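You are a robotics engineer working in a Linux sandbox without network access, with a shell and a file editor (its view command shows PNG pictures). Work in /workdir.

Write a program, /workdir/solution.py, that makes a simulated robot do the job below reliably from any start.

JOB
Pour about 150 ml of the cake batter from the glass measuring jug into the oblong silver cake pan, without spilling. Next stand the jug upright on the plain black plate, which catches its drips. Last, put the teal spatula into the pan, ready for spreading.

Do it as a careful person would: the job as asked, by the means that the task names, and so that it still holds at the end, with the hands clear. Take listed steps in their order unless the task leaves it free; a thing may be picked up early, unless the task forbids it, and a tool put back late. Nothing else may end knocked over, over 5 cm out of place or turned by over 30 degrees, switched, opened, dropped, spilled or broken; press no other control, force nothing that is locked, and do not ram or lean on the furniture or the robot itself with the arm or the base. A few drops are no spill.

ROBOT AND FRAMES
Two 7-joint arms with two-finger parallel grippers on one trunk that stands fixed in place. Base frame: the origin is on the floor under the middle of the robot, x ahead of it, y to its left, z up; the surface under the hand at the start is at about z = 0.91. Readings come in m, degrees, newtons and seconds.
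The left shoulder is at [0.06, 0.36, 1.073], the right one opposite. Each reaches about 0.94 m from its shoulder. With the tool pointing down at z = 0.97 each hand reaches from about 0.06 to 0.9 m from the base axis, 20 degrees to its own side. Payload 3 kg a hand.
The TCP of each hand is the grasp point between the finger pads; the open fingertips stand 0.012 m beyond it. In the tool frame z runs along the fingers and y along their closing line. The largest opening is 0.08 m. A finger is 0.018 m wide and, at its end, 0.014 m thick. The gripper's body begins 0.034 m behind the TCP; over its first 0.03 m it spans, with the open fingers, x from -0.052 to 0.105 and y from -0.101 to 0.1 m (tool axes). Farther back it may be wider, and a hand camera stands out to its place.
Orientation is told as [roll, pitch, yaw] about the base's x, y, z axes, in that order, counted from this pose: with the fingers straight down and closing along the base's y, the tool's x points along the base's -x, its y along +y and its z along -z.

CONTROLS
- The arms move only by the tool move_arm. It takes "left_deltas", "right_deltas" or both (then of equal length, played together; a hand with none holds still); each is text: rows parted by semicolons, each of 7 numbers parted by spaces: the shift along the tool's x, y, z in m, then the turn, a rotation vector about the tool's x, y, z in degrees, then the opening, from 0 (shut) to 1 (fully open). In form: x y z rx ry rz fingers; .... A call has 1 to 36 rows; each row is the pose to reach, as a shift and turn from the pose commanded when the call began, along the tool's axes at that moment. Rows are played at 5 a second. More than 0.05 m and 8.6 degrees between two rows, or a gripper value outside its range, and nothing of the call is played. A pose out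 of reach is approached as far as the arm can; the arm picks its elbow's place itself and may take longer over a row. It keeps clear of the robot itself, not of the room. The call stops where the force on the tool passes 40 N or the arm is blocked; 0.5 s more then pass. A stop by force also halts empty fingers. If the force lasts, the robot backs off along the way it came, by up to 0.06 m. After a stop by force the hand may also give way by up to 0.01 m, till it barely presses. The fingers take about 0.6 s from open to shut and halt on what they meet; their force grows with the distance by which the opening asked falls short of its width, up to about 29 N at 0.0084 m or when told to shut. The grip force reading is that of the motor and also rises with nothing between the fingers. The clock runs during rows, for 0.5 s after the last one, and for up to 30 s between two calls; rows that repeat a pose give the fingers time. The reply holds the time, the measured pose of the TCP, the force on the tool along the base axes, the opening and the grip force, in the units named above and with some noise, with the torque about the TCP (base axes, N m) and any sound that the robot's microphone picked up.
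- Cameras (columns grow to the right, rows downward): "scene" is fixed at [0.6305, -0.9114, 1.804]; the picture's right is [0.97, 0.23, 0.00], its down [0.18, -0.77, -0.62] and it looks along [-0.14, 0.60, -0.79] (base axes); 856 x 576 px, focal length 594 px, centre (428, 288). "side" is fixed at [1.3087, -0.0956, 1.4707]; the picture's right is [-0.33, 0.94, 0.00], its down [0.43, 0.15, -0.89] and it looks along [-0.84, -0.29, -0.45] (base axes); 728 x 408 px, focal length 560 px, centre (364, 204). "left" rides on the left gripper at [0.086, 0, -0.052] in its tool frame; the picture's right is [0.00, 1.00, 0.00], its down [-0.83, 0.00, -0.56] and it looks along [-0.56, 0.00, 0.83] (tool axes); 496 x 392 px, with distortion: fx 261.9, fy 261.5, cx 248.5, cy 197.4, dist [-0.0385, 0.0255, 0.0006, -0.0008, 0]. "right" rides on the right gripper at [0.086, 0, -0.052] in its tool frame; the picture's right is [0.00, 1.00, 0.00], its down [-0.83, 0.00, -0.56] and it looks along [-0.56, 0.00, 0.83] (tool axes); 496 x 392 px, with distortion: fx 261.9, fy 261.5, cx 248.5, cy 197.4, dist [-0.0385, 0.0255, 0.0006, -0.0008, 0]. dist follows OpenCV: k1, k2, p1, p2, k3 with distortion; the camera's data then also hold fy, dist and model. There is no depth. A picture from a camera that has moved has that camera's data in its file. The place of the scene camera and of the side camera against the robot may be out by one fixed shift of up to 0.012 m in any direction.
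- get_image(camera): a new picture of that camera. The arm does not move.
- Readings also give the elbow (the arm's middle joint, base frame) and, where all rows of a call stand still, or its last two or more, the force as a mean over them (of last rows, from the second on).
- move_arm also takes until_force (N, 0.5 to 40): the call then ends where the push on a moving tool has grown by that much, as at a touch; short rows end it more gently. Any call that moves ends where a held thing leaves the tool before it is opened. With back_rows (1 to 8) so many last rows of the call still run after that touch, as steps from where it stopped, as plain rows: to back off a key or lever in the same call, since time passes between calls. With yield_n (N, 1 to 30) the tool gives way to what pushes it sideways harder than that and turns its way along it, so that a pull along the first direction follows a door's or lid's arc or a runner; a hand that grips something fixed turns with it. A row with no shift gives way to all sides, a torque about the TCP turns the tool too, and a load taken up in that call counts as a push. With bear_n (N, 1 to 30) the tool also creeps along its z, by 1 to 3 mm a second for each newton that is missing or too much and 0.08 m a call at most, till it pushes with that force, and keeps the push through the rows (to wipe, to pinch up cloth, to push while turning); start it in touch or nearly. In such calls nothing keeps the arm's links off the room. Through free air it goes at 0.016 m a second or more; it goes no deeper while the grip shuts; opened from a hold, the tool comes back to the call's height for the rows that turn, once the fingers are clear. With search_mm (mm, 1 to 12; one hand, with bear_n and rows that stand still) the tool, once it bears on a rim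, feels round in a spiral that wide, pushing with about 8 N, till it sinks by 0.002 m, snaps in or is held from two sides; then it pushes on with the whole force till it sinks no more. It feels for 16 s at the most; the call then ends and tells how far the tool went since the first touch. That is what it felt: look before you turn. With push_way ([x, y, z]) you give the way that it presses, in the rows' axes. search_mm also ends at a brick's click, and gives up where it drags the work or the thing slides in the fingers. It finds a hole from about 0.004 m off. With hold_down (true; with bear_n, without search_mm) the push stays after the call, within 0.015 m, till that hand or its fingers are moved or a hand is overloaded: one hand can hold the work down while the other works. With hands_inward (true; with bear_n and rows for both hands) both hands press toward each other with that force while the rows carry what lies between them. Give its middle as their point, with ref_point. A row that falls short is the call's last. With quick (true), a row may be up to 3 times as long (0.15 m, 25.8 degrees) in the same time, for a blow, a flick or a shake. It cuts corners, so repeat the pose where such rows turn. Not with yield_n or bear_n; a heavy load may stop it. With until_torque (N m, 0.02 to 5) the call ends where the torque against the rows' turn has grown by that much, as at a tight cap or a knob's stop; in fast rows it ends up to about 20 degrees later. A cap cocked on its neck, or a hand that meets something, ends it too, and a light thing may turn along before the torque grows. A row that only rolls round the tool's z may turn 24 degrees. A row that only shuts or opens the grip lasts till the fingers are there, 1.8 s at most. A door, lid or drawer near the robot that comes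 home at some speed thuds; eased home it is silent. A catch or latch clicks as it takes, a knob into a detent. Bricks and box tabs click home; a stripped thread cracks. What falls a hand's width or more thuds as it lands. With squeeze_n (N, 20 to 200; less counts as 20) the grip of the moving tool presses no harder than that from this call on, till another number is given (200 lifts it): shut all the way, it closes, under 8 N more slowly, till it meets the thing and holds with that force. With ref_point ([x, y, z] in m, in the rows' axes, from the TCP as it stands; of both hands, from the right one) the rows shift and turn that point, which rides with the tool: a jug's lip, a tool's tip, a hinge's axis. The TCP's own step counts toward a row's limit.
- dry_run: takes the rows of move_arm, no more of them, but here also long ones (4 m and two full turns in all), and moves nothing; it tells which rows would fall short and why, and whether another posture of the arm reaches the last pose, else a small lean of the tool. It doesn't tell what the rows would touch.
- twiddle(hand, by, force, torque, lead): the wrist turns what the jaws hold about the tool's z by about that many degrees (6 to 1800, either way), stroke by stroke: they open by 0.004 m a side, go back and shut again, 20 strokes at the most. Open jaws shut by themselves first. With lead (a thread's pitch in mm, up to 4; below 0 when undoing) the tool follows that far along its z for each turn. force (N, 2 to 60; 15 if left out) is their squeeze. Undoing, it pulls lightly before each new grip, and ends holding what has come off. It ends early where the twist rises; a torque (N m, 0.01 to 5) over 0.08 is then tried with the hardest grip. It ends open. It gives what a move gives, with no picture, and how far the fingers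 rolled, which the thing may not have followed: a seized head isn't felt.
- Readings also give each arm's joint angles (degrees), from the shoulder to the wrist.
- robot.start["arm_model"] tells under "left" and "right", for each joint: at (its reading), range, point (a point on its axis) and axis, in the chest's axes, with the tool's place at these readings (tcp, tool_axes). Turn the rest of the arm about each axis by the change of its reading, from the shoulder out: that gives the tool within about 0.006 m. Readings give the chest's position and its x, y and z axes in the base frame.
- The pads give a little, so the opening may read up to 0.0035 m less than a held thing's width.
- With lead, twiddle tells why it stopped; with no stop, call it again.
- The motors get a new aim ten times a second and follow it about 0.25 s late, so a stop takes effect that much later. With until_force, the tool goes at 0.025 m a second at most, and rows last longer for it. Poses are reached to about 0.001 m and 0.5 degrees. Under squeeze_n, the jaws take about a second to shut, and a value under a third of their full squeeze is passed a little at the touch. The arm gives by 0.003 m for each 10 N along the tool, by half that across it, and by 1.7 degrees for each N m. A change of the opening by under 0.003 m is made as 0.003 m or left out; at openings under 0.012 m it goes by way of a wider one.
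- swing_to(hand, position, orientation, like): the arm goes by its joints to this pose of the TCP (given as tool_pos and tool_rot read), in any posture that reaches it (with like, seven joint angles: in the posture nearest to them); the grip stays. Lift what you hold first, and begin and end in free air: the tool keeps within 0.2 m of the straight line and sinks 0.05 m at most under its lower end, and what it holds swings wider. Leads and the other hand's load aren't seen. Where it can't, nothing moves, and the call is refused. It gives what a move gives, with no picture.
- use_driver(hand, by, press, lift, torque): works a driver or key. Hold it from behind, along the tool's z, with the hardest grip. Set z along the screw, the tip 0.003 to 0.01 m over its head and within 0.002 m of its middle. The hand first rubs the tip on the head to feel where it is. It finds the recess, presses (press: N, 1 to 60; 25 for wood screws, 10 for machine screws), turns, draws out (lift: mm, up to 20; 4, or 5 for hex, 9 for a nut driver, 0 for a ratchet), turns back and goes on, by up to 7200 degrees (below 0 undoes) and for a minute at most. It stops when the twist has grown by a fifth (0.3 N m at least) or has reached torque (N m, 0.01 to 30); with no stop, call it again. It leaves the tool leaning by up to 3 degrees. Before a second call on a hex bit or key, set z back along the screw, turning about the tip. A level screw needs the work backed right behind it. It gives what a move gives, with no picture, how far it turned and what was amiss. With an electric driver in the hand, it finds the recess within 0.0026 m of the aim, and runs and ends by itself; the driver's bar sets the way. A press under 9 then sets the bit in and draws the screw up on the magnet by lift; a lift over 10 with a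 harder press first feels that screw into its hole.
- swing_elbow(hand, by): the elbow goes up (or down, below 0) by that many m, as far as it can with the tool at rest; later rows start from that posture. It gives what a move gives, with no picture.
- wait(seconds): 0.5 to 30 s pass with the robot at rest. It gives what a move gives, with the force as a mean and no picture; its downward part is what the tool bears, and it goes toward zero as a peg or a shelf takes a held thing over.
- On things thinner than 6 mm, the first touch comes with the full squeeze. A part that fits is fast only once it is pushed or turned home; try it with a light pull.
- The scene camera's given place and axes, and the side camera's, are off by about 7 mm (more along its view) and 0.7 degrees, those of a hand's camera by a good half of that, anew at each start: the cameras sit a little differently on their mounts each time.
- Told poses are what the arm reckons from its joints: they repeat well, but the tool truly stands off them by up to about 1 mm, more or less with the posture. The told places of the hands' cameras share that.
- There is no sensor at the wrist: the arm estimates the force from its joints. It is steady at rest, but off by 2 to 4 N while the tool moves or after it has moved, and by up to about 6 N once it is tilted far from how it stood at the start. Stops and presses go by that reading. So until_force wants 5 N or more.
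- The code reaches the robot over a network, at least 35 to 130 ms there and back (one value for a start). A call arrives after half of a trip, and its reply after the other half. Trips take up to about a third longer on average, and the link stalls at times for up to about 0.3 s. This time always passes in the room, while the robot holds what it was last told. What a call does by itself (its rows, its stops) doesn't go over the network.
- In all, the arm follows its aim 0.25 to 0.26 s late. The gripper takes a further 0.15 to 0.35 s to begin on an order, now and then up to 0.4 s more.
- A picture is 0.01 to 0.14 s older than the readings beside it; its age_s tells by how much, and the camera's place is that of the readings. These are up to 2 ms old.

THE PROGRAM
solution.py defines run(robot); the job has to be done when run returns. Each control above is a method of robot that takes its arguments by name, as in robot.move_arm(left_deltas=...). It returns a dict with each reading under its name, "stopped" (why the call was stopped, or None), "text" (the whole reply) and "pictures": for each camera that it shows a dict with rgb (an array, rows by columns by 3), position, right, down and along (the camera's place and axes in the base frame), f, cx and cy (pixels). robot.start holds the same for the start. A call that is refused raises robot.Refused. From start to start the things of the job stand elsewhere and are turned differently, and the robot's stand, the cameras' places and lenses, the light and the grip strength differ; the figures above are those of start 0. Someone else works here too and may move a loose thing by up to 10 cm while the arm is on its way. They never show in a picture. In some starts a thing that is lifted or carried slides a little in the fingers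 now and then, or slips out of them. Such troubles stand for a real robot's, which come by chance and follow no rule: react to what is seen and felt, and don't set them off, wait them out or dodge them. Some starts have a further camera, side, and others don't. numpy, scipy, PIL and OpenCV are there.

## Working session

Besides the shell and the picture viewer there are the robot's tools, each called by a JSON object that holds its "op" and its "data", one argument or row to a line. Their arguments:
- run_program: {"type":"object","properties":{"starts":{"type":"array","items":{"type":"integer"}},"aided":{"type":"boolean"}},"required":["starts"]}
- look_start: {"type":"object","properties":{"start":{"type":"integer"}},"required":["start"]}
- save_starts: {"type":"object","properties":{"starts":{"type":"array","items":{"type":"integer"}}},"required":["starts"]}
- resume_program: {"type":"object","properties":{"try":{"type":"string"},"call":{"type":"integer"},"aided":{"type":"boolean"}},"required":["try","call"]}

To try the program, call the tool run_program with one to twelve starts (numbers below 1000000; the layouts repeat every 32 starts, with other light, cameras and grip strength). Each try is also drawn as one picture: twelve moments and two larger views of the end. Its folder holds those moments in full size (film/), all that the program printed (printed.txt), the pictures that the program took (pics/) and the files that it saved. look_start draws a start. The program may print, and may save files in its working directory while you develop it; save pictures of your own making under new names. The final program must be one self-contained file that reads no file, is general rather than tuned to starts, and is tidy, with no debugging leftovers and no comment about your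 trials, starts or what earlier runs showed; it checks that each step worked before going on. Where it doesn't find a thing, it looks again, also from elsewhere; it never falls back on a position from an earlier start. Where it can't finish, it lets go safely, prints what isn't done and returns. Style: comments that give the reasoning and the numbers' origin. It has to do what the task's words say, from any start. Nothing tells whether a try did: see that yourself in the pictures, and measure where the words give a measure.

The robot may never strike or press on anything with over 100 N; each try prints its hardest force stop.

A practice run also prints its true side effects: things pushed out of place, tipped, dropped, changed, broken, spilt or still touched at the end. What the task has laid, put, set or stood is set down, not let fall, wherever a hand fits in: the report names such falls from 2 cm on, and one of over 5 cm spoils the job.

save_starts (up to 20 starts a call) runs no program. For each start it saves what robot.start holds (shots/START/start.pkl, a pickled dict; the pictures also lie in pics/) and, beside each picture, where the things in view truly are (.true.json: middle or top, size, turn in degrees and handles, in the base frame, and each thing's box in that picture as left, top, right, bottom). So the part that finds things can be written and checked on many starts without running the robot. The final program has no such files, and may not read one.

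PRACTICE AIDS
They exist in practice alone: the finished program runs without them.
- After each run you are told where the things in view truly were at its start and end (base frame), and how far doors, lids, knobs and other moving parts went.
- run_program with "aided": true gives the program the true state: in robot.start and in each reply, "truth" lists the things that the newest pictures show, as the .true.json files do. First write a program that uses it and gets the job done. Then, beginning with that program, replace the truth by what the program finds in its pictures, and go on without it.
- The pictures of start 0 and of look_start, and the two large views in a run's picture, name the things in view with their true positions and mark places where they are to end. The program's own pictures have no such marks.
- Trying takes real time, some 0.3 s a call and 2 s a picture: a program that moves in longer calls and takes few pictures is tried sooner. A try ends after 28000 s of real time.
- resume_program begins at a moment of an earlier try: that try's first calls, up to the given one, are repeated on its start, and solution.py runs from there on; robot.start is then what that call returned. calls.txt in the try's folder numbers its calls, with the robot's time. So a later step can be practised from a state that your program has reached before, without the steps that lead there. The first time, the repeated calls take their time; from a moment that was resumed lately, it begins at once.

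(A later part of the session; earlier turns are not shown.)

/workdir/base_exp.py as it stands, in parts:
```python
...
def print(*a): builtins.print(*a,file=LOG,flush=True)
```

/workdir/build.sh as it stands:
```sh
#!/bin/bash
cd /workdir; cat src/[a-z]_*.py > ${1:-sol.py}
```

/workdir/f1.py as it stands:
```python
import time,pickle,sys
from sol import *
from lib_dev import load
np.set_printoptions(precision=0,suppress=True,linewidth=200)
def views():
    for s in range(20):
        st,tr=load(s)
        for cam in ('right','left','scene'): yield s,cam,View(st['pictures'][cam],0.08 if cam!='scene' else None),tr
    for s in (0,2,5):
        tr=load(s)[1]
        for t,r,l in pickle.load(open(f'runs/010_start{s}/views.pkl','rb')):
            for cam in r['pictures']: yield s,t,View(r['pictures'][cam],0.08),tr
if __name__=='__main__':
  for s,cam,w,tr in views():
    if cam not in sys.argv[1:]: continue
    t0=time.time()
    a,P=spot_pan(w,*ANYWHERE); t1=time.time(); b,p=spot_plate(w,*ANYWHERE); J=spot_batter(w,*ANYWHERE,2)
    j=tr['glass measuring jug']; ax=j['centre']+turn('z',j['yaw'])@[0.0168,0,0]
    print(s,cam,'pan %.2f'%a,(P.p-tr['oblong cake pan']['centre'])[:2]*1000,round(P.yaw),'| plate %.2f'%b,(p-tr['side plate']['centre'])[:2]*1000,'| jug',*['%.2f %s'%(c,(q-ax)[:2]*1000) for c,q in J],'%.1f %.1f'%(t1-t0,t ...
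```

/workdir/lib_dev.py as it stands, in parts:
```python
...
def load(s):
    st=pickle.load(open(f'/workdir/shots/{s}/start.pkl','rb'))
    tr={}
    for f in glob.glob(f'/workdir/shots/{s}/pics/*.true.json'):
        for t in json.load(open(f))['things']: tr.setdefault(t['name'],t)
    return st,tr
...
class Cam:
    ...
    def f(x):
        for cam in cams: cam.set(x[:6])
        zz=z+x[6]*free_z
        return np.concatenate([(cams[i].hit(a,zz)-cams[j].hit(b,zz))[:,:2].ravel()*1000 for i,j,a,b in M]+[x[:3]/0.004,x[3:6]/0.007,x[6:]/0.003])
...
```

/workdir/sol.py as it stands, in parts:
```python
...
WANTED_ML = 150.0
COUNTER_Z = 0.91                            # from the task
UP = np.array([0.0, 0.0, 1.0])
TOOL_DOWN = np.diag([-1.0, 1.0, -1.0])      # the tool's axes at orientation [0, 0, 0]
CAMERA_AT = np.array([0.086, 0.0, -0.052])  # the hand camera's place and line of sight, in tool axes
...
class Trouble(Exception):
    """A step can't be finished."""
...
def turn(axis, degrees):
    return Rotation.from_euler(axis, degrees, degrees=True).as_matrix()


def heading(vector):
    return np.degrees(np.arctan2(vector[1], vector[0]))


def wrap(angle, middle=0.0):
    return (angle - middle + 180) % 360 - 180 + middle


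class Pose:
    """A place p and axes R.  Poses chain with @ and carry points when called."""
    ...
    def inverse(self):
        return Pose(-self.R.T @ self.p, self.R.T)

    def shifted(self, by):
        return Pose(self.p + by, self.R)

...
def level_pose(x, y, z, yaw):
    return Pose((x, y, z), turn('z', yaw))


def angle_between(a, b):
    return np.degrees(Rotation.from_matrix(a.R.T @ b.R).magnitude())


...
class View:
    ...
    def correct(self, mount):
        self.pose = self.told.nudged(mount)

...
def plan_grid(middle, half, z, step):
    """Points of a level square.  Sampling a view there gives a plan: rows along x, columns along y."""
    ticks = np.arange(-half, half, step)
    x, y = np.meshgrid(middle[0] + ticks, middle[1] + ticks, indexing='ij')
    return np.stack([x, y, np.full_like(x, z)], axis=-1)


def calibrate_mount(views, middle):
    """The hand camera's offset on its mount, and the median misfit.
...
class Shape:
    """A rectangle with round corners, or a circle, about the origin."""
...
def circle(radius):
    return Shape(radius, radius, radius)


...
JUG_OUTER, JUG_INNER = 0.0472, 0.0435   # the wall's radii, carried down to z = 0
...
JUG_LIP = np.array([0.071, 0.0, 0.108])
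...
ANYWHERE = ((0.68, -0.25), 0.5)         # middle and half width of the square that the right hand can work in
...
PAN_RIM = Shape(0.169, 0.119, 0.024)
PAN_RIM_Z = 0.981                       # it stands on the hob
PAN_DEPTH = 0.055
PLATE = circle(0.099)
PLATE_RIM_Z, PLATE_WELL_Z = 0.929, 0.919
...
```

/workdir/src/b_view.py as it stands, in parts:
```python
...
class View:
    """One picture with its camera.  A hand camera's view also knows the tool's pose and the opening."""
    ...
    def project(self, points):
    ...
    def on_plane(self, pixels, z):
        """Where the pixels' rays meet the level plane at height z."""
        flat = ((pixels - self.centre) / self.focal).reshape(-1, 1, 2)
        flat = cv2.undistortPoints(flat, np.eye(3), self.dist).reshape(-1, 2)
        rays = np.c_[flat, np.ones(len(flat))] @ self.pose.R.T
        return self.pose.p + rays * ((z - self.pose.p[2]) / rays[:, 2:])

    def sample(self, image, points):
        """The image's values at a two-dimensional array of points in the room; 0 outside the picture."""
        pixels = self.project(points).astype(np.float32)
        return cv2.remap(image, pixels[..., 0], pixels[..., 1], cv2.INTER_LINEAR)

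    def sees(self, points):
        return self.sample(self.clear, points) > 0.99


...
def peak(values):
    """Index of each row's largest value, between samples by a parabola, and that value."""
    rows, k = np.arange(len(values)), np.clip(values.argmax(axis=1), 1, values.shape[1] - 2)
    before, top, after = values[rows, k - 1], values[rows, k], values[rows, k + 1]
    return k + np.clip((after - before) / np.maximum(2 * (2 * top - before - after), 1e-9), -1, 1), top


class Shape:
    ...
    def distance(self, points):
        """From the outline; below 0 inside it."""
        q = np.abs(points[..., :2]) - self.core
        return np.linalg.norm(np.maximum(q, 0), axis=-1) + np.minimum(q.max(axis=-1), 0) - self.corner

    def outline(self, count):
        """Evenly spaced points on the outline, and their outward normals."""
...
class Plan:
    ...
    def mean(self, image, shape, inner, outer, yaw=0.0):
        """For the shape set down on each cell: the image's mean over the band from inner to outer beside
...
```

View /workdir/pics/a.png

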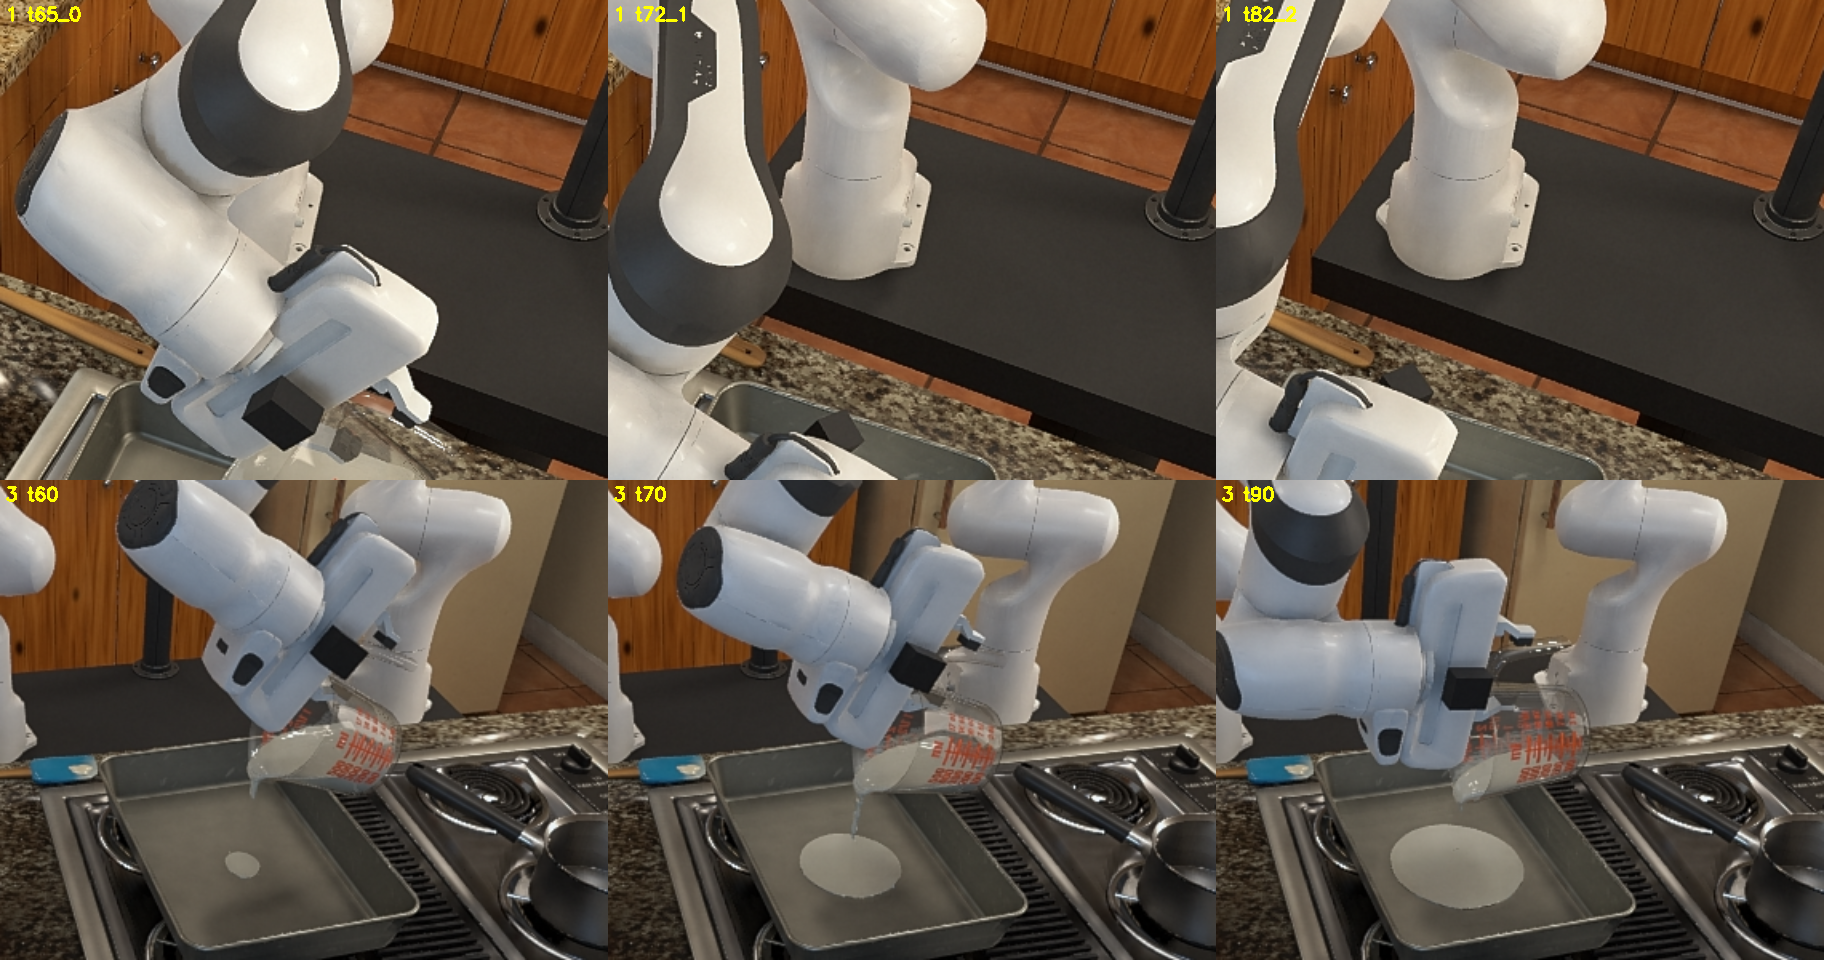

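```bash
cd /workdir; cat > src/e_arm.py <<'E'


# ---------------------------------------------------------------- the arms

OPEN = 0.08
ROW_TIME = 0.2
MID_YAW = 40.0      # the right wrist turns about 165 degrees to either side of this yaw


def tool_yaw(pose):
    """The part of the tool's turn that is about the vertical."""
    _, _, z, w = Rotation.from_matrix(pose.R @ TOOL_DOWN).as_quat()
    return wrap(np.degrees(2 * np.arctan2(z, w)), MID_YAW)


def tool_pose(place, yaw=0.0, pitch=0.0):
    return Pose(place, turn('z', yaw) @ turn('y', pitch) @ TOOL_DOWN)


def viewpoint(target, distance, yaw, pitch):
    """The tool's pose with its camera aimed at the target.  At pitch 34 it looks straight down."""
    pose = tool_pose(target, yaw, pitch)
    return pose.shifted(-pose.R @ (distance * CAMERA_ALONG + CAMERA_AT))


class Arm:
    """Moves are worked out from the measured pose, so that stops and sag leave no error behind."""

    def __init__(self, robot, side):
        self.robot, self.side, self.reply = robot, side, robot.start
        self.opening = OPEN
        self.yaw = tool_yaw(self.pose)      # counted on through full turns, as the wrist does
        self.mount = np.zeros(6)

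    @property
    def pose(self):
        return Pose(self.reply[f'{self.side}_tool_pos'], turn('xyz', self.reply[f'{self.side}_tool_rot']) @ TOOL_DOWN)

    @property
    def width(self):
        return self.reply[f'{self.side}_gripper_width']

    def rows(self, poses):
        steps = [self.pose.inverse() @ pose for pose in poses]
        rows = [(*s.p, *Rotation.from_matrix(s.R).as_rotvec(degrees=True), self.opening / OPEN) for s in steps]
        return {f'{self.side}_deltas': ';'.join(' '.join(f'{value:.5f}' for value in row) for row in rows)}

    def path(self, goal, speed=0.22, rate=40.0, about=np.zeros(3)):
        """Poses a row apart that take the tool's point 'about' straight to its goal, easing in and out.
        The yaw goes the way that the wrist can, which may be the long way round."""
        start, swing = self.pose, tool_yaw(goal) - self.yaw
        rest = Rotation.from_matrix(start.R.T @ turn('z', -swing) @ goal.R).as_rotvec()
        angle, shift = abs(swing) + np.degrees(np.linalg.norm(rest)), goal(about) - start(about)
        length = np.linalg.norm(shift) + np.radians(angle) * np.linalg.norm(about)
        count = int(max(length / speed, angle / rate) / ROW_TIME) + 2
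        steps = np.r_[0.5, np.ones(count - 2), 0.5] if count > 2 else np.ones(1)
        poses = []
        for part in np.cumsum(steps) / steps.sum():
            R = turn('z', part * swing) @ start.R @ Rotation.from_rotvec(part * rest).as_matrix()
            poses.append(Pose(start(about) + part * shift - R @ about, R))
        return poses

    def play(self, poses, **options):
        """Play the poses as rows.  Gives why that was stopped, or None."""
        for first in range(0, len(poses), 36):
            part = poses[first:first + 36]
            self.reply = self.robot.move_arm(**self.rows(part), **options)
            nearest = int(np.argmin([angle_between(pose, self.pose) for pose in part]))
            for pose in part[:nearest] + [self.pose]:
                self.yaw = wrap(tool_yaw(pose), self.yaw)
            if self.reply['stopped']:
                return self.reply['stopped']
        return None

    def is_at(self, goal):
        return np.linalg.norm(self.pose.p - goal.p) < 0.008 and angle_between(self.pose, goal) < 4

    def move(self, goal, **pace):
        stopped = self.play(self.path(goal, **pace))
        if not self.is_at(goal):
            raise Trouble(f'the {self.side} hand fell short ({stopped or "out of reach"})')

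    def reaches(self, goal):
        poses = self.path(goal)
        return 'fall short' not in self.robot.dry_run(**self.rows(poses[::-len(poses) // 36][::-1]))['text']

    def set_fingers(self, opening):
        # Up to 0.75 s pass before the fingers begin, and they take 0.6 s.
        self.opening = opening
        self.play([self.pose] * 6)

    def picture(self):
        return View(self.robot.get_image(camera=self.side)['pictures'][self.side], self.width, self.mount)

    def look(self, target, distance, yaw=0.0, pitch=20.0):
        """A view of the target; a flatter one, from nearer the robot, if the one asked for is out of reach."""
        for lean in np.arange(pitch, -21, -6):
            pose = viewpoint(target, distance, yaw, lean)
            if self.reaches(pose.shifted(0.015 * UP)):
                self.play(self.path(pose) + [pose])
                break
        return self.picture()
E
python - <<'E'
from lib_dev import *
np.set_printoptions(precision=3,suppress=True,linewidth=200)
for s in range(20):
    st,tr=load(s); p=np.array(tr['oblong cake pan']['centre'])
    sp=[t for n,t in tr.items() if 'spatula' in n][0]; j=tr['glass measuring jug']
    print(s,p[:2],'spat',(np.array(sp['centre'])-p)[:2],sp['centre'][2],sp['yaw'],'jug',(np.array(j['centre'])-p)[:2],j['yaw'],'L',st['left_tool_pos'],'R',st['right_tool_pos'],st['right_tool_rot'][2])
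print(sp); print(list(tr))
E
```

```text
0 [ 0.615 -0.182] spat [-0.248 -0.263] 0.915 89.0 jug [-0.07  -0.262] -96.0 L [0.481, -0.0643, 1.2882] R [0.3782, -0.392, 1.2642] 0.0
1 [ 0.665 -0.182] spat [-0.252 -0.282] 0.915 -93.0 jug [-0.028 -0.375] -83.0 L [0.4099, -0.0238, 1.3218] R [0.3924, -0.4274, 1.2348] 0.0
2 [ 0.715 -0.082] spat [-0.25  -0.249] 0.915 -90.0 jug [ 0.004 -0.33 ] 105.0 L [0.4852, -0.0146, 1.2743] R [0.4808, -0.3779, 1.2144] 0.0
3 [ 0.665 -0.132] spat [-0.248 -0.262] 0.915 89.0 jug [-0.06  -0.324] -91.0 L [0.4857, -0.0031, 1.3034] R [0.3869, -0.5398, 1.3099] 0.0
4 [ 0.615 -0.082] spat [-0.248 -0.262] 0.915 89.0 jug [-0.029 -0.405] 177.0 L [0.5626, 0.0265, 1.2581] R [0.3236, -0.4066, 1.2819] 0.0
5 [ 0.665 -0.082] spat [-0.248 -0.262] 0.915 89.0 jug [-0.071 -0.282] -125.0 L [0.4101, -0.0168, 1.3222] R [0.4133, -0.425, 1.2594] -0.1
6 [ 0.615 -0.132] spat [-0.248 -0.263] 0.915 89.0 jug [-0.078 -0.31 ] 105.0 L [0.4848, -0.0097, 1.2836] R [0.3462, -0.4924, 1.2725] 0.1
7 [ 0.665 -0.132] spat [-0.247 -0.28 ] 0.915 88.0 jug [-0.095 -0.332] -89.0 L [0.4058, -0.0616, 1.3203] R [0.4533, -0.4903, 1.2276] 0.0
8 [ 0.715 -0.182] spat [-0.248 -0.262] 0.915 89.0 jug [-0.055 -0.336] 90.0 L [0.4831, -0.0443, 1.3048] R [0.434, -0.438, 1.2352] 0.0
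9 [ 0.665 -0.182] spat [-0.248 -0.262] 0.915 89.0 jug [-0.069 -0.276] 53.0 L [0.4099, -0.0209, 1.3223] R [0.4241, -0.4548, 1.2176] 0.0
10 [ 0.665 -0.132] spat [-0.248 -0.262] 0.915 89.0 jug [-0.073 -0.288] -152.0 L [0.4101, -0.026, 1.3139] R [0.3702, -0.472, 1.3078] 0.0
11 [ 0.615 -0.132] spat [-0.254 -0.252] 0.915 84.0 jug [-0.106 -0.313] 68.0 L [0.4095, -0.019, 1.3196] R [0.3514, -0.4037, 1.2543] 0.1
12 [ 0.665 -0.182] spat [-0.248 -0.263] 0.915 89.0 jug [-0.084 -0.284] -43.0 L [0.4022, -0.078, 1.2422] R [0.3467, -0.5088, 1.2793] 0.0
13 [ 0.615 -0.132] spat [-0.248 -0.263] 0.915 89.0 jug [-0.1   -0.351] 15.0 L [0.4101, -0.0162, 1.3097] R [0.3689, -0.5006, 1.3057] 0.0
14 [ 0.665 -0.132] spat [-0.248 -0.263] 0.915 89.0 jug [-0.062 -0.285] -7.0 L [0.5339, -0.0329, 1.263] R [0.3955, -0.4046, 1.2685] 0.0
15 [ 0.665 -0.132] spat [-0.245 -0.272] 0.915 -87.0 jug [-0.084 -0.288] 56.0 L [0.4073, -0.0508, 1.322] R [0.4292, -0.5351, 1.2262] 0.0
16 [ 0.715 -0.182] spat [-0.248 -0.262] 0.915 89.0 jug [-0.091 -0.324] -94.0 L [0.408, -0.047, 1.322] R [0.4843, -0.4938, 1.3212] 0.1
17 [ 0.665 -0.132] spat [-0.241 -0.233] 0.915 91.0 jug [-0.098 -0.277] 71.0 L [0.4842, 0.0298, 1.3224] R [0.4696, -0.5036, 1.3003] 0.0
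18 [ 0.615 -0.132] spat [-0.251 -0.175] 0.915 87.0 jug [-0.038 -0.324] -45.0 L [0.4085, -0.0431, 1.3217] R [0.3989, -0.4752, 1.2879] 0.1
19 [ 0.665 -0.132] spat [-0.248 -0.262] 0.915 89.0 jug [-0.057 -0.244] 9.0 L [0.4091, -0.0337, 1.3221] R [0.4319, -0.4084, 1.2376] 0.0
{'name': 'teal spatula', 'centre': [0.417, -0.394, 0.915], 'size': [0.311, 0.058, 0.011], 'yaw': 89.0, 'tilt': 1, 'foot_top_z': [0.909, 0.922], 'box': [261, 195, 332, 212]}
['glass measuring jug', 'oblong cake pan', 'side plate', 'teal spatula', 'hand mixer speed slider', 'hand mixer']
```

```bash
cd /workdir; cat >> src/b_view.py <<'E'


def falling(profiles):
    """Where the picture gets darker on the way out."""
    return -np.gradient(profiles, axis=1)


def rising(profiles):
    return np.gradient(profiles, axis=1)


def ridge(profiles):
    """Where a bright line crosses; the samples are half a pixel apart."""
    return profiles - np.maximum(np.roll(profiles, 4, axis=1), np.roll(profiles, -4, axis=1))


def fit_outline(view, image, shape, pose, response, spread, reaches=(6, 3)):
    """Lay a level shape onto the strongest responses within so many pixels of its outline.

    spread tells how far x, y, z, yaw (radians) and the shape's size may be off; 0 holds one fixed.  Gives
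    the pose, the growth in size, the share of the outline in sight and the share of that which fits.
    """
    spread, x = np.array(spread, float), np.zeros(5)
    points, normals = shape.outline(120)

    def placed(x):
        step = x * spread
        return pose.shifted(step[:3]) @ Pose(R=turn('z', np.degrees(step[3]))), step[4]

    for reach in reaches:
        here, growth = placed(x)
        edge, out = here(points + growth * normals), normals @ here.R.T
        along = np.cross(UP, out)
        # On a slanted view a step along the normal moves across the outline by this many pixels a metre.
        u, v = [(view.project(edge + 0.001 * way) - view.project(edge)) / 0.001 for way in (out, along)]
        scale = np.abs(u[:, 0] * v[:, 1] - u[:, 1] * v[:, 0]) / (np.linalg.norm(v, axis=1) + 1e-6) + 1e-6
        offsets = np.arange(-reach - 2, reach + 2.1, 0.5) / scale[:, None]
        probes = edge[:, None] + offsets[..., None] * out[:, None]
        seen = view.sees(probes).all(axis=1)
        if seen.sum() < 20:
            return pose, 0.0, 0.0, 0.0
        profiles = sum(view.sample(image, probes + side * (along / scale[:, None])[:, None]) for side in (-1, 0, 1))
        k, strength = peak(response(profiles / 3)[seen, 4:-4])
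        pixels = view.project(edge[seen] + ((0.5 * k - reach) / scale[seen])[:, None] * out[seen])

        def misfit(x):
            here, growth = placed(x)
            gaps = (shape.distance(here.inverse()(view.on_plane(pixels, here.p[2]))) - growth) * scale[seen]
            return np.r_[gaps * (strength > 0), 0.3 * x]

        for softness in (reach / 3, 0.5):
            x = least_squares(misfit, x, loss='cauchy', f_scale=softness, max_nfev=15).x
    return (*placed(x), seen.mean(), np.mean((np.abs(misfit(x)[:-5]) < 1) & (strength > 0.01)))
E
./build.sh; cat > f2.py <<'E'
from f1 import *
np.set_printoptions(precision=1)
rng=np.random.default_rng(0)
for s,cam,w,tr in views():
    if cam not in sys.argv[1:]: continue
    t=tr['oblong cake pan']; P=level_pose(*t['centre'][:2],PAN_RIM_Z,3)
    t0=time.time()
    Q,g,seen,fit=fit_outline(w,w.light,PAN_RIM,P.shifted([0.004,-0.003,0]),ridge,(0.01,0.01,0.005,0.05,0))
    t1=time.time()
    p=Pose((*tr['side plate']['centre'][:2],PLATE_RIM_Z))
    q,g2,seen2,fit2=fit_outline(w,w.light,PLATE,p.shifted([0.004,-0.003,0]),rising,(0.01,0.01,0,0,0.003))
    print(s,cam,(Q.p-P.p)*1000,'yaw %.1f seen %.2f fit %.2f t %.2f'%(Q.yaw,seen,fit,t1-t0),'| plate',(q.p-p.p)*1000,'g %.1f seen %.2f fit %.2f'%(g2*1000,seen2,fit2))
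E
python f2.py survey pan plate survey2 watch left
```

```text
0 left [ 1.5  0.3 -6. ] yaw 3.0 seen 0.97 fit 0.84 t 0.02 | plate [1.7 6.6 0. ] g -8.4 seen 0.83 fit 0.66
1 left [-5.5 -2.8  9.7] yaw 2.8 seen 0.86 fit 0.81 t 0.02 | plate [ 5.1 -7.8  0. ] g 12.7 seen 0.54 fit 0.75
2 left [ 4.4 -3.9 -6. ] yaw 2.9 seen 0.90 fit 0.93 t 0.02 | plate [-4.8 10.7  0. ] g 10.3 seen 0.38 fit 0.58
3 left [ 6.7 -1.8  0.8] yaw 3.1 seen 0.93 fit 0.82 t 0.02 | plate [6.7 3.3 0. ] g 8.0 seen 0.51 fit 0.79
4 left [ 7.4 -1.6 -0.2] yaw 3.7 seen 0.79 fit 0.78 t 0.02 | plate [-4.2 -0.9  0. ] g 7.8 seen 0.47 fit 0.54
5 left [ 1.1 -3.  -5.1] yaw 2.6 seen 1.00 fit 0.87 t 0.02 | plate [-13.7   9.9   0. ] g 7.8 seen 0.46 fit 0.71
6 left [ 5.2  2.2 -2.3] yaw 3.2 seen 0.96 fit 0.62 t 0.02 | plate [-1.6  2.1  0. ] g -7.2 seen 0.71 fit 0.69
7 left [-3.3  0.6  1.6] yaw 3.2 seen 1.00 fit 0.87 t 0.02 | plate [-3.3  1.7  0. ] g 3.7 seen 0.78 fit 0.63
8 left [3.9 4.7 1.7] yaw 3.2 seen 0.88 fit 0.76 t 0.02 | plate [5.1 9.7 0. ] g 6.5 seen 0.62 fit 0.74
9 left [-5.7 -0.1  6.4] yaw 3.3 seen 0.86 fit 0.81 t 0.02 | plate [ 0.  -3.6  0. ] g 12.2 seen 0.50 fit 0.60
10 left [ 4.6  0.9 -1.2] yaw 3.1 seen 0.90 fit 0.88 t 0.02 | plate [-0.1 12.2  0. ] g 12.5 seen 0.38 fit 0.71
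11 left [-4.1  6.3  8.2] yaw 2.6 seen 0.95 fit 0.59 t 0.03 | plate [-5.3  3.5  0. ] g 3.2 seen 0.76 fit 0.40
12 left [-5.9 -9.2  1.4] yaw 2.5 seen 0.81 fit 0.84 t 0.02 | plate [ -1.9 -21.7   0. ] g -21.4 seen 0.33 fit 0.47
13 left [1.7 0.6 2.8] yaw 3.2 seen 0.93 fit 0.91 t 0.02 | plate [6.5 3.7 0. ] g 10.0 seen 0.68 fit 0.57
14 left [ 1.3 -2.2  1.5] yaw 2.5 seen 0.95 fit 0.82 t 0.02 | plate [-2.1 -0.9  0. ] g 7.1 seen 0.57 fit 0.70
15 left [ 4.6  1.4 -2.1] yaw 2.8 seen 0.98 fit 0.86 t 0.02 | plate [-0.1  7.4  0. ] g 6.1 seen 0.57 fit 0.64
16 left [-7.5  4.9 13.2] yaw 3.4 seen 0.83 fit 0.72 t 0.02 | plate [-0.2  7.3  0. ] g 8.6 seen 0.53 fit 0.88
17 left [ 0.2  1.  -1.9] yaw 3.1 seen 0.93 fit 0.75 t 0.02 | plate [-4.4 11.4  0. ] g 6.8 seen 0.71 fit 0.64
18 left [ 4.8  3.9 -7.5] yaw 2.7 seen 1.00 fit 0.88 t 0.02 | plate [-13.6  12.3   0. ] g 0.8 seen 0.52 fit 0.74
19 left [ 2.5  3.5 -6.5] yaw 3.2 seen 0.93 fit 0.92 t 0.02 | plate [-20.2  -2.5   0. ] g -12.9 seen 0.57 fit 0.49
0 survey [ 3.5  3.9 -0.3] yaw 3.0 seen 0.88 fit 0.82 t 0.02 | plate [0.5 1.2 0. ] g 1.4 seen 0.86 fit 0.51
0 pan [0.6 2.3 2. ] yaw 3.5 seen 0.90 fit 0.63 t 0.02 | plate [3.3 5.5 0. ] g 4.1 seen 0.53 fit 0.59
0 plate [ 4. -3.  0.] yaw 3.0 seen 0.00 fit 0.00 t 0.02 | plate [-0.3  0.1  0. ] g 3.8 seen 1.00 fit 0.50
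0 survey2 [3.4 2.4 4.4] yaw 3.2 seen 0.48 fit 0.76 t 0.02 | plate [-2.5  0.2  0. ] g 5.9 seen 1.00 fit 0.44
0 watch [ 2.6 -1.5 -4.3] yaw 2.8 seen 0.93 fit 0.86 t 0.02 | plate [-19.6  -0.3   0. ] g 11.3 seen 0.57 fit 0.75
2 survey [ 1.3  3.2 -7.1] yaw 3.3 seen 0.81 fit 0.81 t 0.02 | plate [-3.6 -1.   0. ] g 2.6 seen 0.85 fit 0.68
2 pan [ 1.6  2.2 -5.7] yaw 3.0 seen 0.82 fit 0.84 t 0.02 | plate [-3.  -1.9  0. ] g 3.0 seen 0.74 fit 0.76
2 plate [ 1.2  2.8 -6.6] yaw 3.1 seen 0.75 fit 0.93 t 0.02 | plate [-4.5 -2.1  0. ] g 3.5 seen 0.89 fit 0.64
2 survey2 [ 6.  -0.3 -5.8] yaw 2.4 seen 0.43 fit 0.85 t 0.02 | plate [-15.4  -3.1   0. ] g 1.5 seen 0.67 fit 0.60
2 watch [ 3.1 -4.9 -5.2] yaw 3.0 seen 0.93 fit 0.83 t 0.02 | plate [-20.2   8.8   0. ] g 12.1 seen 0.51 fit 0.67
5 survey [ 1.5 -1.2 -6.2] yaw 3.0 seen 0.83 fit 0.81 t 0.02 | plate [-3.6 -7.6  0. ] g 2.9 seen 1.00 fit 0.64
5 pan [ 1.9 -3.1 -3.8] yaw 3.3 seen 0.84 fit 0.77 t 0.02 | plate [-3.3 -8.   0. ] g 3.0 seen 0.78 fit 0.77
5 plate [ 2.7 -2.5 -3.9] yaw 3.1 seen 0.56 fit 0.69 t 0.02 | plate [-2.7 -7.   0. ] g 1.8 seen 1.00 fit 0.58
5 survey2 [ 3.5 -2.3 -4.2] yaw 2.8 seen 0.51 fit 0.70 t 0.02 | plate [-5.9 -3.5  0. ] g 7.4 seen 1.00 fit 0.48
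5 watch [ 0.3 -3.4 -3.8] yaw 2.7 seen 0.92 fit 0.84 t 0.02 | plate [-25.9  -3.    0. ] g 14.7 seen 0.54 fit 0.74
```

```bash
cd /workdir; cat >> src/d_things.py <<'E'


# Batter runs out into a level disc 8.5 mm deep, which is what the fall of the level in the jug gives.
PUDDLE_DEPTH = 0.00853
PUDDLE_Z = -0.052                       # of its top, in the pan's frame


def measure_puddle(view, middle, radius):
    """The puddle's middle, its radius, and the share of its edge that shows; radius is what it last was."""
    bearing = np.radians(np.arange(0, 360, 6.0))
    out = np.c_[np.cos(bearing), np.sin(bearing), 0 * bearing]
    radii = np.arange(max(radius - 0.008, 0.004), min(radius + 0.045, 0.1), 0.001)
    best = (-np.inf,)
    for centre in plan_grid(middle, 0.0151, middle[2], 0.003).reshape(-1, 3):
        rings = view.sample(view.light, centre + radii[None, :, None] * out[:, None])
        score = np.tanh((rings[:, :-4] - rings[:, 4:]) / 0.05).mean(axis=0)
        best = max(best, (score.max(), radii[score.argmax() + 2], tuple(centre)))
    _, radius, centre = best
    pose, growth, seen, fits = fit_outline(view, view.light, circle(radius), Pose(centre), falling,
                                           (0.005, 0.005, 0, 0, 0.005), (3, 2))
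    return pose.p, radius + growth, seen * fits


def puddle_ml(radius):
    return 1e6 * np.pi * radius ** 2 * PUDDLE_DEPTH
E
cat > src/f_job.py <<'E'


# ---------------------------------------------------------------- the job

SHOULDER = np.array([0.06, -0.36, 1.073])
LEFT_REST = tool_pose((0.40, 0.22, 1.30))
# Spots on the counter to look over from 0.5 m, and the hand's yaw for each.
OVERVIEWS = [((x, y, COUNTER_Z), yaw) for x, y, yaw in
             ((0.64, -0.33, 0), (0.70, -0.20, -25), (0.55, -0.42, 0), (0.80, -0.38, 0), (0.60, -0.05, 20))]
CARRY_Z = PAN_RIM_Z + 0.04
POUR_HEADING = -110.0       # toward the robot's right, where the wrist can tip farthest
READY_TILT = 35.0
JUG_WIDTHS, HANDLE_WIDTHS = (0.040, 0.062), (0.010, 0.032)
HAND = Shape(0.04, 0.101, 0.01)


def jug_grip(side):
    return Pose((-0.076, 0, 0.077), turn('y', -6) @ turn('z', 90 * side) @ TOOL_DOWN)


def pouring(spot, tilt):
    """The jug's pose with its lip over the spot and its lowest point 25 mm above the pan's rim."""
    R = turn('z', POUR_HEADING) @ turn('y', tilt)
    foot = R @ ((JUG_OUTER, 0, 0) - JUG_LIP)
    return Pose(np.r_[spot[:2], PAN_RIM_Z + 0.025 - min(foot[2], 0)] - R @ JUG_LIP, R)


class Job:
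    def __init__(self, robot):
        self.robot, self.right, self.left = robot, Arm(robot, 'right'), Arm(robot, 'left')
        self.pan = self.plate = self.depth = None
        self.grip = self.widths = self.home = None
        self.tilt = 0.0

    def search(self, name, find):
        for target, yaw in OVERVIEWS:
            found = find(self.right.look(np.array(target), 0.5, yaw), *ANYWHERE)
            if found is not None:
                return found
        raise Trouble(f'the {name} is nowhere to be seen')

    # ---- holding things

    @property
    def held(self):
        return self.right.pose @ self.grip.inverse()

    def holds(self):
        return self.grip is not None and self.widths[0] < self.right.width < self.widths[1]

    def close_on(self, thing, grip, widths):
        goal = thing @ grip
        stopped = self.right.play(self.right.path(goal, speed=0.04))
        if stopped or not self.right.is_at(goal):
            raise Trouble(f'the way in is not free ({stopped})')
        self.right.set_fingers(0.0)
        self.grip, self.widths, self.home = grip, widths, thing
        if not self.holds():
            raise Trouble('the fingers missed')

    def carry(self, goal, speed=0.12, rate=30.0):
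        for _ in range(4):
            path = self.right.path(goal @ self.grip, speed, rate, self.grip.inverse().p)
            stopped = self.right.play(path)
            if not self.holds():
                raise Trouble('the load slipped out of the fingers')
            if self.right.is_at(path[-1]):
                return
            if 'held' not in str(stopped):
                break
        raise Trouble(f'the load did not get there ({stopped or "out of reach"})')

    def set_down(self, goal, opening):
        self.carry(goal.shifted(0.025 * UP), speed=0.08)
        self.right.play(self.right.path(goal.shifted(-0.012 * UP) @ self.grip, speed=0.012), until_force=5)
        self.right.play([self.right.pose.shifted(-0.0015 * UP)] * 2)
        where = self.held
        self.right.set_fingers(opening)
        self.grip = None
        self.right.move(self.right.pose @ Pose((0, 0, -0.09)), speed=0.08)
        return where

    # ---- the jug

    def measure_jug(self):
        guess = self.search('jug', lambda view, *area: find_batter(view, *area, self.pan))
        views = [self.right.look(guess.p + 0.02 * UP, 0.28, *slant) for slant in ((45, 0), (0, 25), (-20, -15), (-75, -5))]
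        mount, misfit = calibrate_mount(views, guess.p)
        if misfit < 0.001:
            self.right.mount = mount
        for view in views:
            view.correct(self.right.mount)
        jug, self.depth = find_jug(views, guess)
        if jug is None:
            raise Trouble('the jug is not where it was')
        return jug

    def take_jug(self):
        jug = self.measure_jug()

        def cost(side):
            tool = jug @ jug_grip(side)
            return np.linalg.norm((tool(CAMERA_AT) - self.pan.p)[:2]) + 0.14 * (side < 0) + (abs(tool_yaw(tool) - MID_YAW) > 160)

        grip = jug_grip(min((1, -1), key=cost))
        self.right.opening = 0.07
        above = jug @ grip @ Pose((0, 0, -0.065))
        self.right.move(above.shifted(0.04 * UP))
        self.right.move(above)
        jug = refit_jug(self.right.picture(), jug, self.depth)
        if jug is None:
            raise Trouble('the jug was moved')
        self.right.move(jug @ grip @ Pose((0, 0, -0.045)))
        self.close_on(jug, grip, JUG_WIDTHS)
        self.carry(jug.shifted(0.02 * UP), speed=0.03)
        self.carry(level_pose(*jug.p[:2], CARRY_Z, jug.yaw), speed=0.06)

    def turn_over_pan(self, yaw):
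        place = *(self.pan.p[:2] + (-0.1, -0.03)), CARRY_Z
        self.carry(level_pose(*place, self.held.yaw))
        self.carry(level_pose(*place, yaw))

    def tip(self, spot, tilt, rate):
        count = int(abs(tilt - self.tilt) / rate / ROW_TIME) + 1
        stopped = self.right.play([pouring(spot, t) @ self.grip for t in np.linspace(self.tilt, tilt, count + 1)[1:]])
        self.tilt = self.held.tilt if stopped else tilt
        if not self.holds():
            raise Trouble('the jug slipped out of the fingers')

    def pour(self):
        self.left.move(LEFT_REST)
        self.pan = self.search('pan', find_pan)
        self.plate = self.search('plate', find_plate)
        self.take_jug()
        spot = self.pan((-0.055, 0, PUDDLE_Z))
        self.turn_over_pan(POUR_HEADING)
        self.carry(pouring(spot, 0))
        self.tip(spot, READY_TILT, 20)
        view = self.left.look(spot, 0.40, -35, -6)
        pan = find_pan(view, self.pan.p, 0.35)
        middle, radius = pan((-0.055, 0, PUDDLE_Z)), 0.0
        history = []
        self.tip(spot, 45, 10)
        while self.tilt < 112:
            reply = self.robot.wait(seconds=0.5) if False else self.right.reply
            view = self.left.picture()
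            m, r, share = measure_puddle(view, middle, radius)
            if share > 0.6 and r > 0.008:
                middle, radius = m, r
            history.append((reply['time'], puddle_ml(radius)))
            (t0, v0), (t1, v1) = history[-3:][0], history[-1]
            flow = (v1 - v0) / max(t1 - t0, 0.5)
            log('pour t %.2f tilt %.1f r %.1f share %.2f V %.1f flow %.1f w %.4f' % (t1, self.tilt, r * 1000, share, v1, flow, self.right.width), (m - pan.p).round(4))
            if v1 + 1.0 * flow + 1 > WANTED_ML:
                break
            wanted = np.clip((WANTED_ML - v1) / 5, 2.5, 10)
            self.tip(spot, self.tilt + np.clip(0.4 + 0.3 * (wanted - flow), -2, 2), 12)
        self.tip(spot, READY_TILT, 30)
        self.robot.wait(seconds=1)
        m, r, share = measure_puddle(self.left.picture(), middle, radius)
        log('final r %.1f share %.2f V %.1f' % (r * 1000, share, puddle_ml(r)))
        self.left.move(LEFT_REST)
        self.tip(spot, 0, 20)

    def stand_jug(self):
        outward = heading(self.plate.p - SHOULDER)
        self.turn_over_pan(outward)
        hover = level_pose(*self.plate.p[:2], CARRY_Z, outward)
        for short in (0, 0.01, 0.02):
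            if self.right.reaches(hover @ Pose((-short, 0, 0.01)) @ self.grip):
                break
        log('short', short)
        hover = hover @ Pose((-short, 0, 0))
        self.carry(hover @ Pose((-0.12, 0, 0.02)))
        self.right.picture()
        self.carry(hover)
        self.right.picture()
        jug = self.set_down(level_pose(*hover.p[:2], PLATE_WELL_Z, outward), 0.07)
        log('jug set', jug.p, jug.tilt)
        self.right.picture()
        self.right.move(self.right.pose.shifted(0.05 * UP))
        self.right.opening = OPEN
        for slant in ((0, 20), (-20, -10), (-60, -5)):
            self.right.look(jug.p + 0.04 * UP, 0.28, *slant)

    def lay_spatula(self):
        self.pan = find_pan(self.right.look(self.pan.p, 0.4), *ANYWHERE)
        spatula = self.search('spatula', find_spatula)
        spatula = find_spatula(self.right.look(spatula.p, 0.27, wrap(spatula.yaw - 180, MID_YAW), 28), spatula.p, 0.3)
        grip = Pose((-0.02, 0, 0.009), turn('z', 180) @ TOOL_DOWN)
        self.right.opening = 0.045
        self.right.move((spatula @ Pose((0.06, 0, 0.08))) @ grip)
        spatula = find_spatula(self.right.picture(), spatula.p, 0.3)
        self.right.move(spatula.shifted(0.03 * UP) @ grip)
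        self.close_on(spatula, grip, HANDLE_WIDTHS)
        log('spatula width', self.right.width)
        self.carry(level_pose(*spatula.p[:2], CARRY_Z, spatula.yaw), speed=0.08)
        self.right.picture()
        lay = min((self.pan.yaw + 180 + slant for slant in (-25, 25)), key=lambda yaw: abs(wrap(yaw - spatula.yaw)))
        goal = level_pose(*self.pan((0.004, 0, 0))[:2], PAN_RIM_Z - PAN_DEPTH + 0.005, lay)
        self.carry(level_pose(*goal.p[:2], CARRY_Z, lay))
        self.right.picture()
        where = self.set_down(goal, 0.04)
        log('spatula set', where.p, self.right.reply['right_wrist_force'])
        self.right.look(self.pan.p, 0.36)


def run(robot):
    job = Job(robot)
    job.pour()
    job.stand_jug()
    job.lay_spatula()
E
cat > dev_rec.py <<'E'


# ---- dev only
import pickle, inspect, traceback
LOG = open('log.txt', 'w')
def log(*a): print(*a, file=LOG, flush=True)
REC = []; TRUTH = {}
def _picture(self):
    r = self.robot.get_image(camera=self.side)
    now = {t['name']: t for t in r.get('truth', [])}
    TRUTH.update(now)
    tag = '/'.join([f.function for f in inspect.stack(0)[1:5] if f.function not in ('look', 'run', '<listcomp>', '_run', '<module>')][::-1])
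    REC.append(dict(tag=tag, side=self.side, pic=r['pictures'][self.side], width=self.width, truth=dict(TRUTH), fresh=list(now), time=self.reply['time'], mount=self.mount, tool=(self.pose.p, self.pose.R)))
    return View(r['pictures'][self.side], self.width, self.mount)
Arm.picture = _picture
_play = Arm.play
def _logged(self, poses, **o):
    s = _play(self, poses, **o)
    if s or 'out of reach' in self.reply['text'] or 'clear of' in self.reply['text']: log('  STOP', self.side, self.reply['time'], s, o, self.pose.p, self.width, self.reply[self.side + '_wrist_force'], [l for l in self.reply['text'].split('\n') if 'reach' in l or 'clear' in l])
    return s
Arm.play = _logged
_run = run
def run(robot):
    TRUTH.update({t['name']: t for t in robot.start.get('truth', [])})
    try: _run(robot)
    except Exception: log(traceback.format_exc()); print('CRASH')
    finally: pickle.dump(REC, open('rec.pkl', 'wb'))
E
cat > dev_truth.py <<'E'
def find_pan(view, *a):
    P = level_pose(*TRUTH['oblong cake pan']['centre'][:2], PAN_RIM_Z, wrap(2 * TRUTH['oblong cake pan']['yaw']) / 2)
    return fit_outline(view, view.light, PAN_RIM, P, ridge, (0.01, 0.01, 0.005, 0.05, 0))[0]
def find_plate(view, *a): return Pose((*TRUTH['side plate']['centre'][:2], PLATE_RIM_Z))
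def _jug():
    j = TRUTH['glass measuring jug']; return level_pose(*j['centre'][:2], COUNTER_Z, j['yaw']) @ Pose((0.0168, 0, 0))
def find_batter(view, *a): return _jug().shifted(0.04 * UP)
def find_jug(views, guess): return _jug(), 0.04
def refit_jug(view, jug, depth): return _jug()
def find_spatula(view, *a):
    t = TRUTH['teal spatula']; return level_pose(*t['centre'], t['yaw'])
E
./build.sh; cat sol.py dev_rec.py dev_truth.py > solution.py; python -c "import sol"; python -c "
from lib_dev import *
print(load(0)[1]['oblong cake pan'])"
```

```text
{'name': 'oblong cake pan', 'centre': [0.615, -0.182, 0.953], 'size': [0.241, 0.34, 0.058], 'yaw': 93.0, 'tilt': 0, 'foot_top_z': [0.924, 0.982], 'box': [353, 230, 549, 408]}
```

{"op": "run_program", "data": {
  "starts": [2],
  "aided": true
}}

```text
start 2: the program ran to its end; ended at 49 s after 35 calls; force stops 0; side effects: measuring jug is still touched; picture: runs/012_start2/film.png
truly, at the start (base frame, m): glass measuring jug middle [0.719, -0.412, 0.965], turned 105.0 degrees; oblong cake pan middle [0.715, -0.082, 0.953], turned 93.0 degrees; side plate middle [0.953, -0.427, 0.92], turned -107.0 degrees; teal spatula middle [0.465, -0.331, 0.915], turned -90.0 degrees; hand mixer speed slider middle [0.505, -0.593, 1.065], slid to 0.0 (shut 0.0, open 0.012); beater eject button middle [0.474, -0.595, 1.064], slid to -0.0 (shut 0.0, open 0.004); hand mixer middle [0.47, -0.604, 0.985], turned 94.0 degrees; measuring spoon middle [0.566, -0.679, 0.929], turned -65.0 degrees
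truly, at the end (base frame, m): glass measuring jug middle [0.68, -0.018, 1.069], turned -111.0 degrees; oblong cake pan middle [0.715, -0.082, 0.953], turned 93.0 degrees; side plate middle [0.953, -0.427, 0.92], turned -107.0 degrees; teal spatula middle [0.465, -0.331, 0.915], turned -90.0 degrees; milk pan middle [0.79, 0.215, 0.973], turned -135.0 degrees; oven temperature dial middle [0.405, 0.108, 0.81], turned to 0.0 degrees (shut 0.0, open 260.0); far right burner knob middle [0.683, 0.419, 0.926], turned to 0.0 degrees (shut 0.0, open 200.0); top peninsula drawer middle [0.667, -0.235, 0.777], slid to 0.0 (shut 0.0, open 0.475); near right burner knob middle [0.781, 0.419, 0.926], turned to 0.0 degrees (shut 0.0, open 200.0); far left burner knob middle [0.585, 0.419, 0.926], turned to 0.0 degrees (shut 0.0, open 200.0)
truly, parts that move: hand mixer speed slider slides from 0 (shut) to 12 (open) mm: 0 at the start, 0 to 0 on the way, 0 at the end; beater eject button slides from 0 (shut) to 4 (open) mm: -0 at the start, -0 to -0 on the way, -0 at the end; stand mixer whisk turns from 0 (shut) to 360 (open) degrees: 0 at the start, 0 to 0 on the way, 0 at the end; top peninsula drawer slides from 0 (shut) to 475 (open) mm: 0 at the start, 0 to 0 on the way, 0 at the end; oven temperature dial turns from 0 (shut) to 260 (open) degrees: 0 at the start, 0 to 0 on the way, 0 at the end; far right burner knob turns from 0 (shut) to 200 (open) degrees: 0 at the start, 0 to 0 on the way, 0 at the end; near right burner knob turns from 0 (shut) to 200 (open) degrees: 0 at the start, 0 to 0 on the way, 0 at the end; far left burner knob turns from 0 (shut) to 200 (open) degrees: 0 at the start, 0 to 0 on the way, 0 at the end
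CRASH
```

```bash
cd /workdir; cat runs/012_start2/log.txt
```

```text
  STOP right 48.7 None {} [0.7003 0.038  1.0915] 0.0522 [0.3, -0.8, -6.9] ['right hand out of reach, approached as far as the arm can: row 5 (row 5: the arm is stretched; short by 0.004 m and 0.0 degrees)']
Traceback (most recent call last):
  File "solution.py", line 869, in run
    try: _run(robot)
         ~~~~^^^^^^^
  File "solution.py", line 842, in run
    job.pour()
    ~~~~~~~~^^
  File "solution.py", line 769, in pour
    self.carry(pouring(spot, 0))
    ~~~~~~~~~~^^^^^^^^^^^^^^^^^^
  File "solution.py", line 703, in carry
    raise Trouble(f'the load did not get there ({stopped or "out of reach"})')
<run_path>.Trouble: the load did not get there (out of reach)
```

```bash
cd /workdir; python - <<'E'
p='src/f_job.py'; s=open(p).read()
s=s.replace("""        self.carry(pouring(spot, 0))
        self.tip(spot, READY_TILT, 20)
""","""        self.carry(pouring(spot, READY_TILT), rate=20)
        self.tilt = READY_TILT
""").replace("""        self.tip(spot, 0, 20)
""","").replace("""        self.carry(level_pose(*place, self.held.yaw))
""","""        self.carry(level_pose(*place, self.held.yaw), rate=20)
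""")
open(p,'w').write(s)
E
./build.sh; cat sol.py dev_rec.py dev_truth.py > solution.py
```

```text
(no output)
```

{"op": "run_program", "data": {
  "starts": [2],
  "aided": true
}}

```text
start 2: the program ran to its end; ended at 107 s after 107 calls; force stops 0; side effects: measuring jug is still touched; picture: runs/013_start2/film.png
truly, at the start (base frame, m): glass measuring jug middle [0.719, -0.412, 0.965], turned 105.0 degrees; oblong cake pan middle [0.715, -0.082, 0.953], turned 93.0 degrees; side plate middle [0.953, -0.427, 0.92], turned -107.0 degrees; teal spatula middle [0.465, -0.331, 0.915], turned -90.0 degrees; hand mixer speed slider middle [0.505, -0.593, 1.065], slid to 0.0 (shut 0.0, open 0.012); beater eject button middle [0.474, -0.595, 1.064], slid to -0.0 (shut 0.0, open 0.004); hand mixer middle [0.47, -0.604, 0.985], turned 94.0 degrees; measuring spoon middle [0.566, -0.679, 0.929], turned -65.0 degrees
truly, at the end (base frame, m): glass measuring jug middle [0.909, -0.423, 1.075], turned -5.0 degrees; oblong cake pan middle [0.715, -0.082, 0.953], turned 93.0 degrees; side plate middle [0.953, -0.427, 0.92], turned -107.0 degrees; teal spatula middle [0.465, -0.331, 0.915], turned -90.0 degrees; steel mixer bowl middle [0.782, -0.766, 1.029], turned 109.0 degrees; clear bowl cover middle [0.79, -0.791, 1.142], turned 90.0 degrees; white glass mixing bowl middle [1.09, -0.7, 0.976], turned 90.0 degrees; large measuring cup middle [0.673, -0.703, 0.942], turned 60.0 degrees; leaf-patterned plate middle [0.636, -0.722, 0.922], turned 100.0 degrees; beater eject button middle [0.474, -0.595, 1.064], slid to -0.0 (shut 0.0, open 0.004); measuring spoon middle [0.566, -0.679, 0.929], turned -65.0 degrees; hand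 mixer middle [0.47, -0.604, 0.985], turned 94.0 degrees; stand mixer whisk middle [0.79, -0.797, 1.314], turned to 0.0 degrees (shut 0.0, open 360.0)
truly, parts that move: hand mixer speed slider slides from 0 (shut) to 12 (open) mm: 0 at the start, 0 to 0 on the way, 0 at the end; beater eject button slides from 0 (shut) to 4 (open) mm: -0 at the start, -0 to -0 on the way, -0 at the end; stand mixer whisk turns from 0 (shut) to 360 (open) degrees: 0 at the start, 0 to 0 on the way, 0 at the end; top peninsula drawer slides from 0 (shut) to 475 (open) mm: 0 at the start, 0 to 0 on the way, 0 at the end; oven temperature dial turns from 0 (shut) to 260 (open) degrees: 0 at the start, 0 to 0 on the way, 0 at the end; near right burner knob turns from 0 (shut) to 200 (open) degrees: 0 at the start, 0 to 0 on the way, 0 at the end; far right burner knob turns from 0 (shut) to 200 (open) degrees: 0 at the start, 0 to 0 on the way, 0 at the end; near left burner knob turns from 0 (shut) to 200 (open) degrees: 0 at the start, 0 to 0 on the way, 0 at the end
CRASH
```

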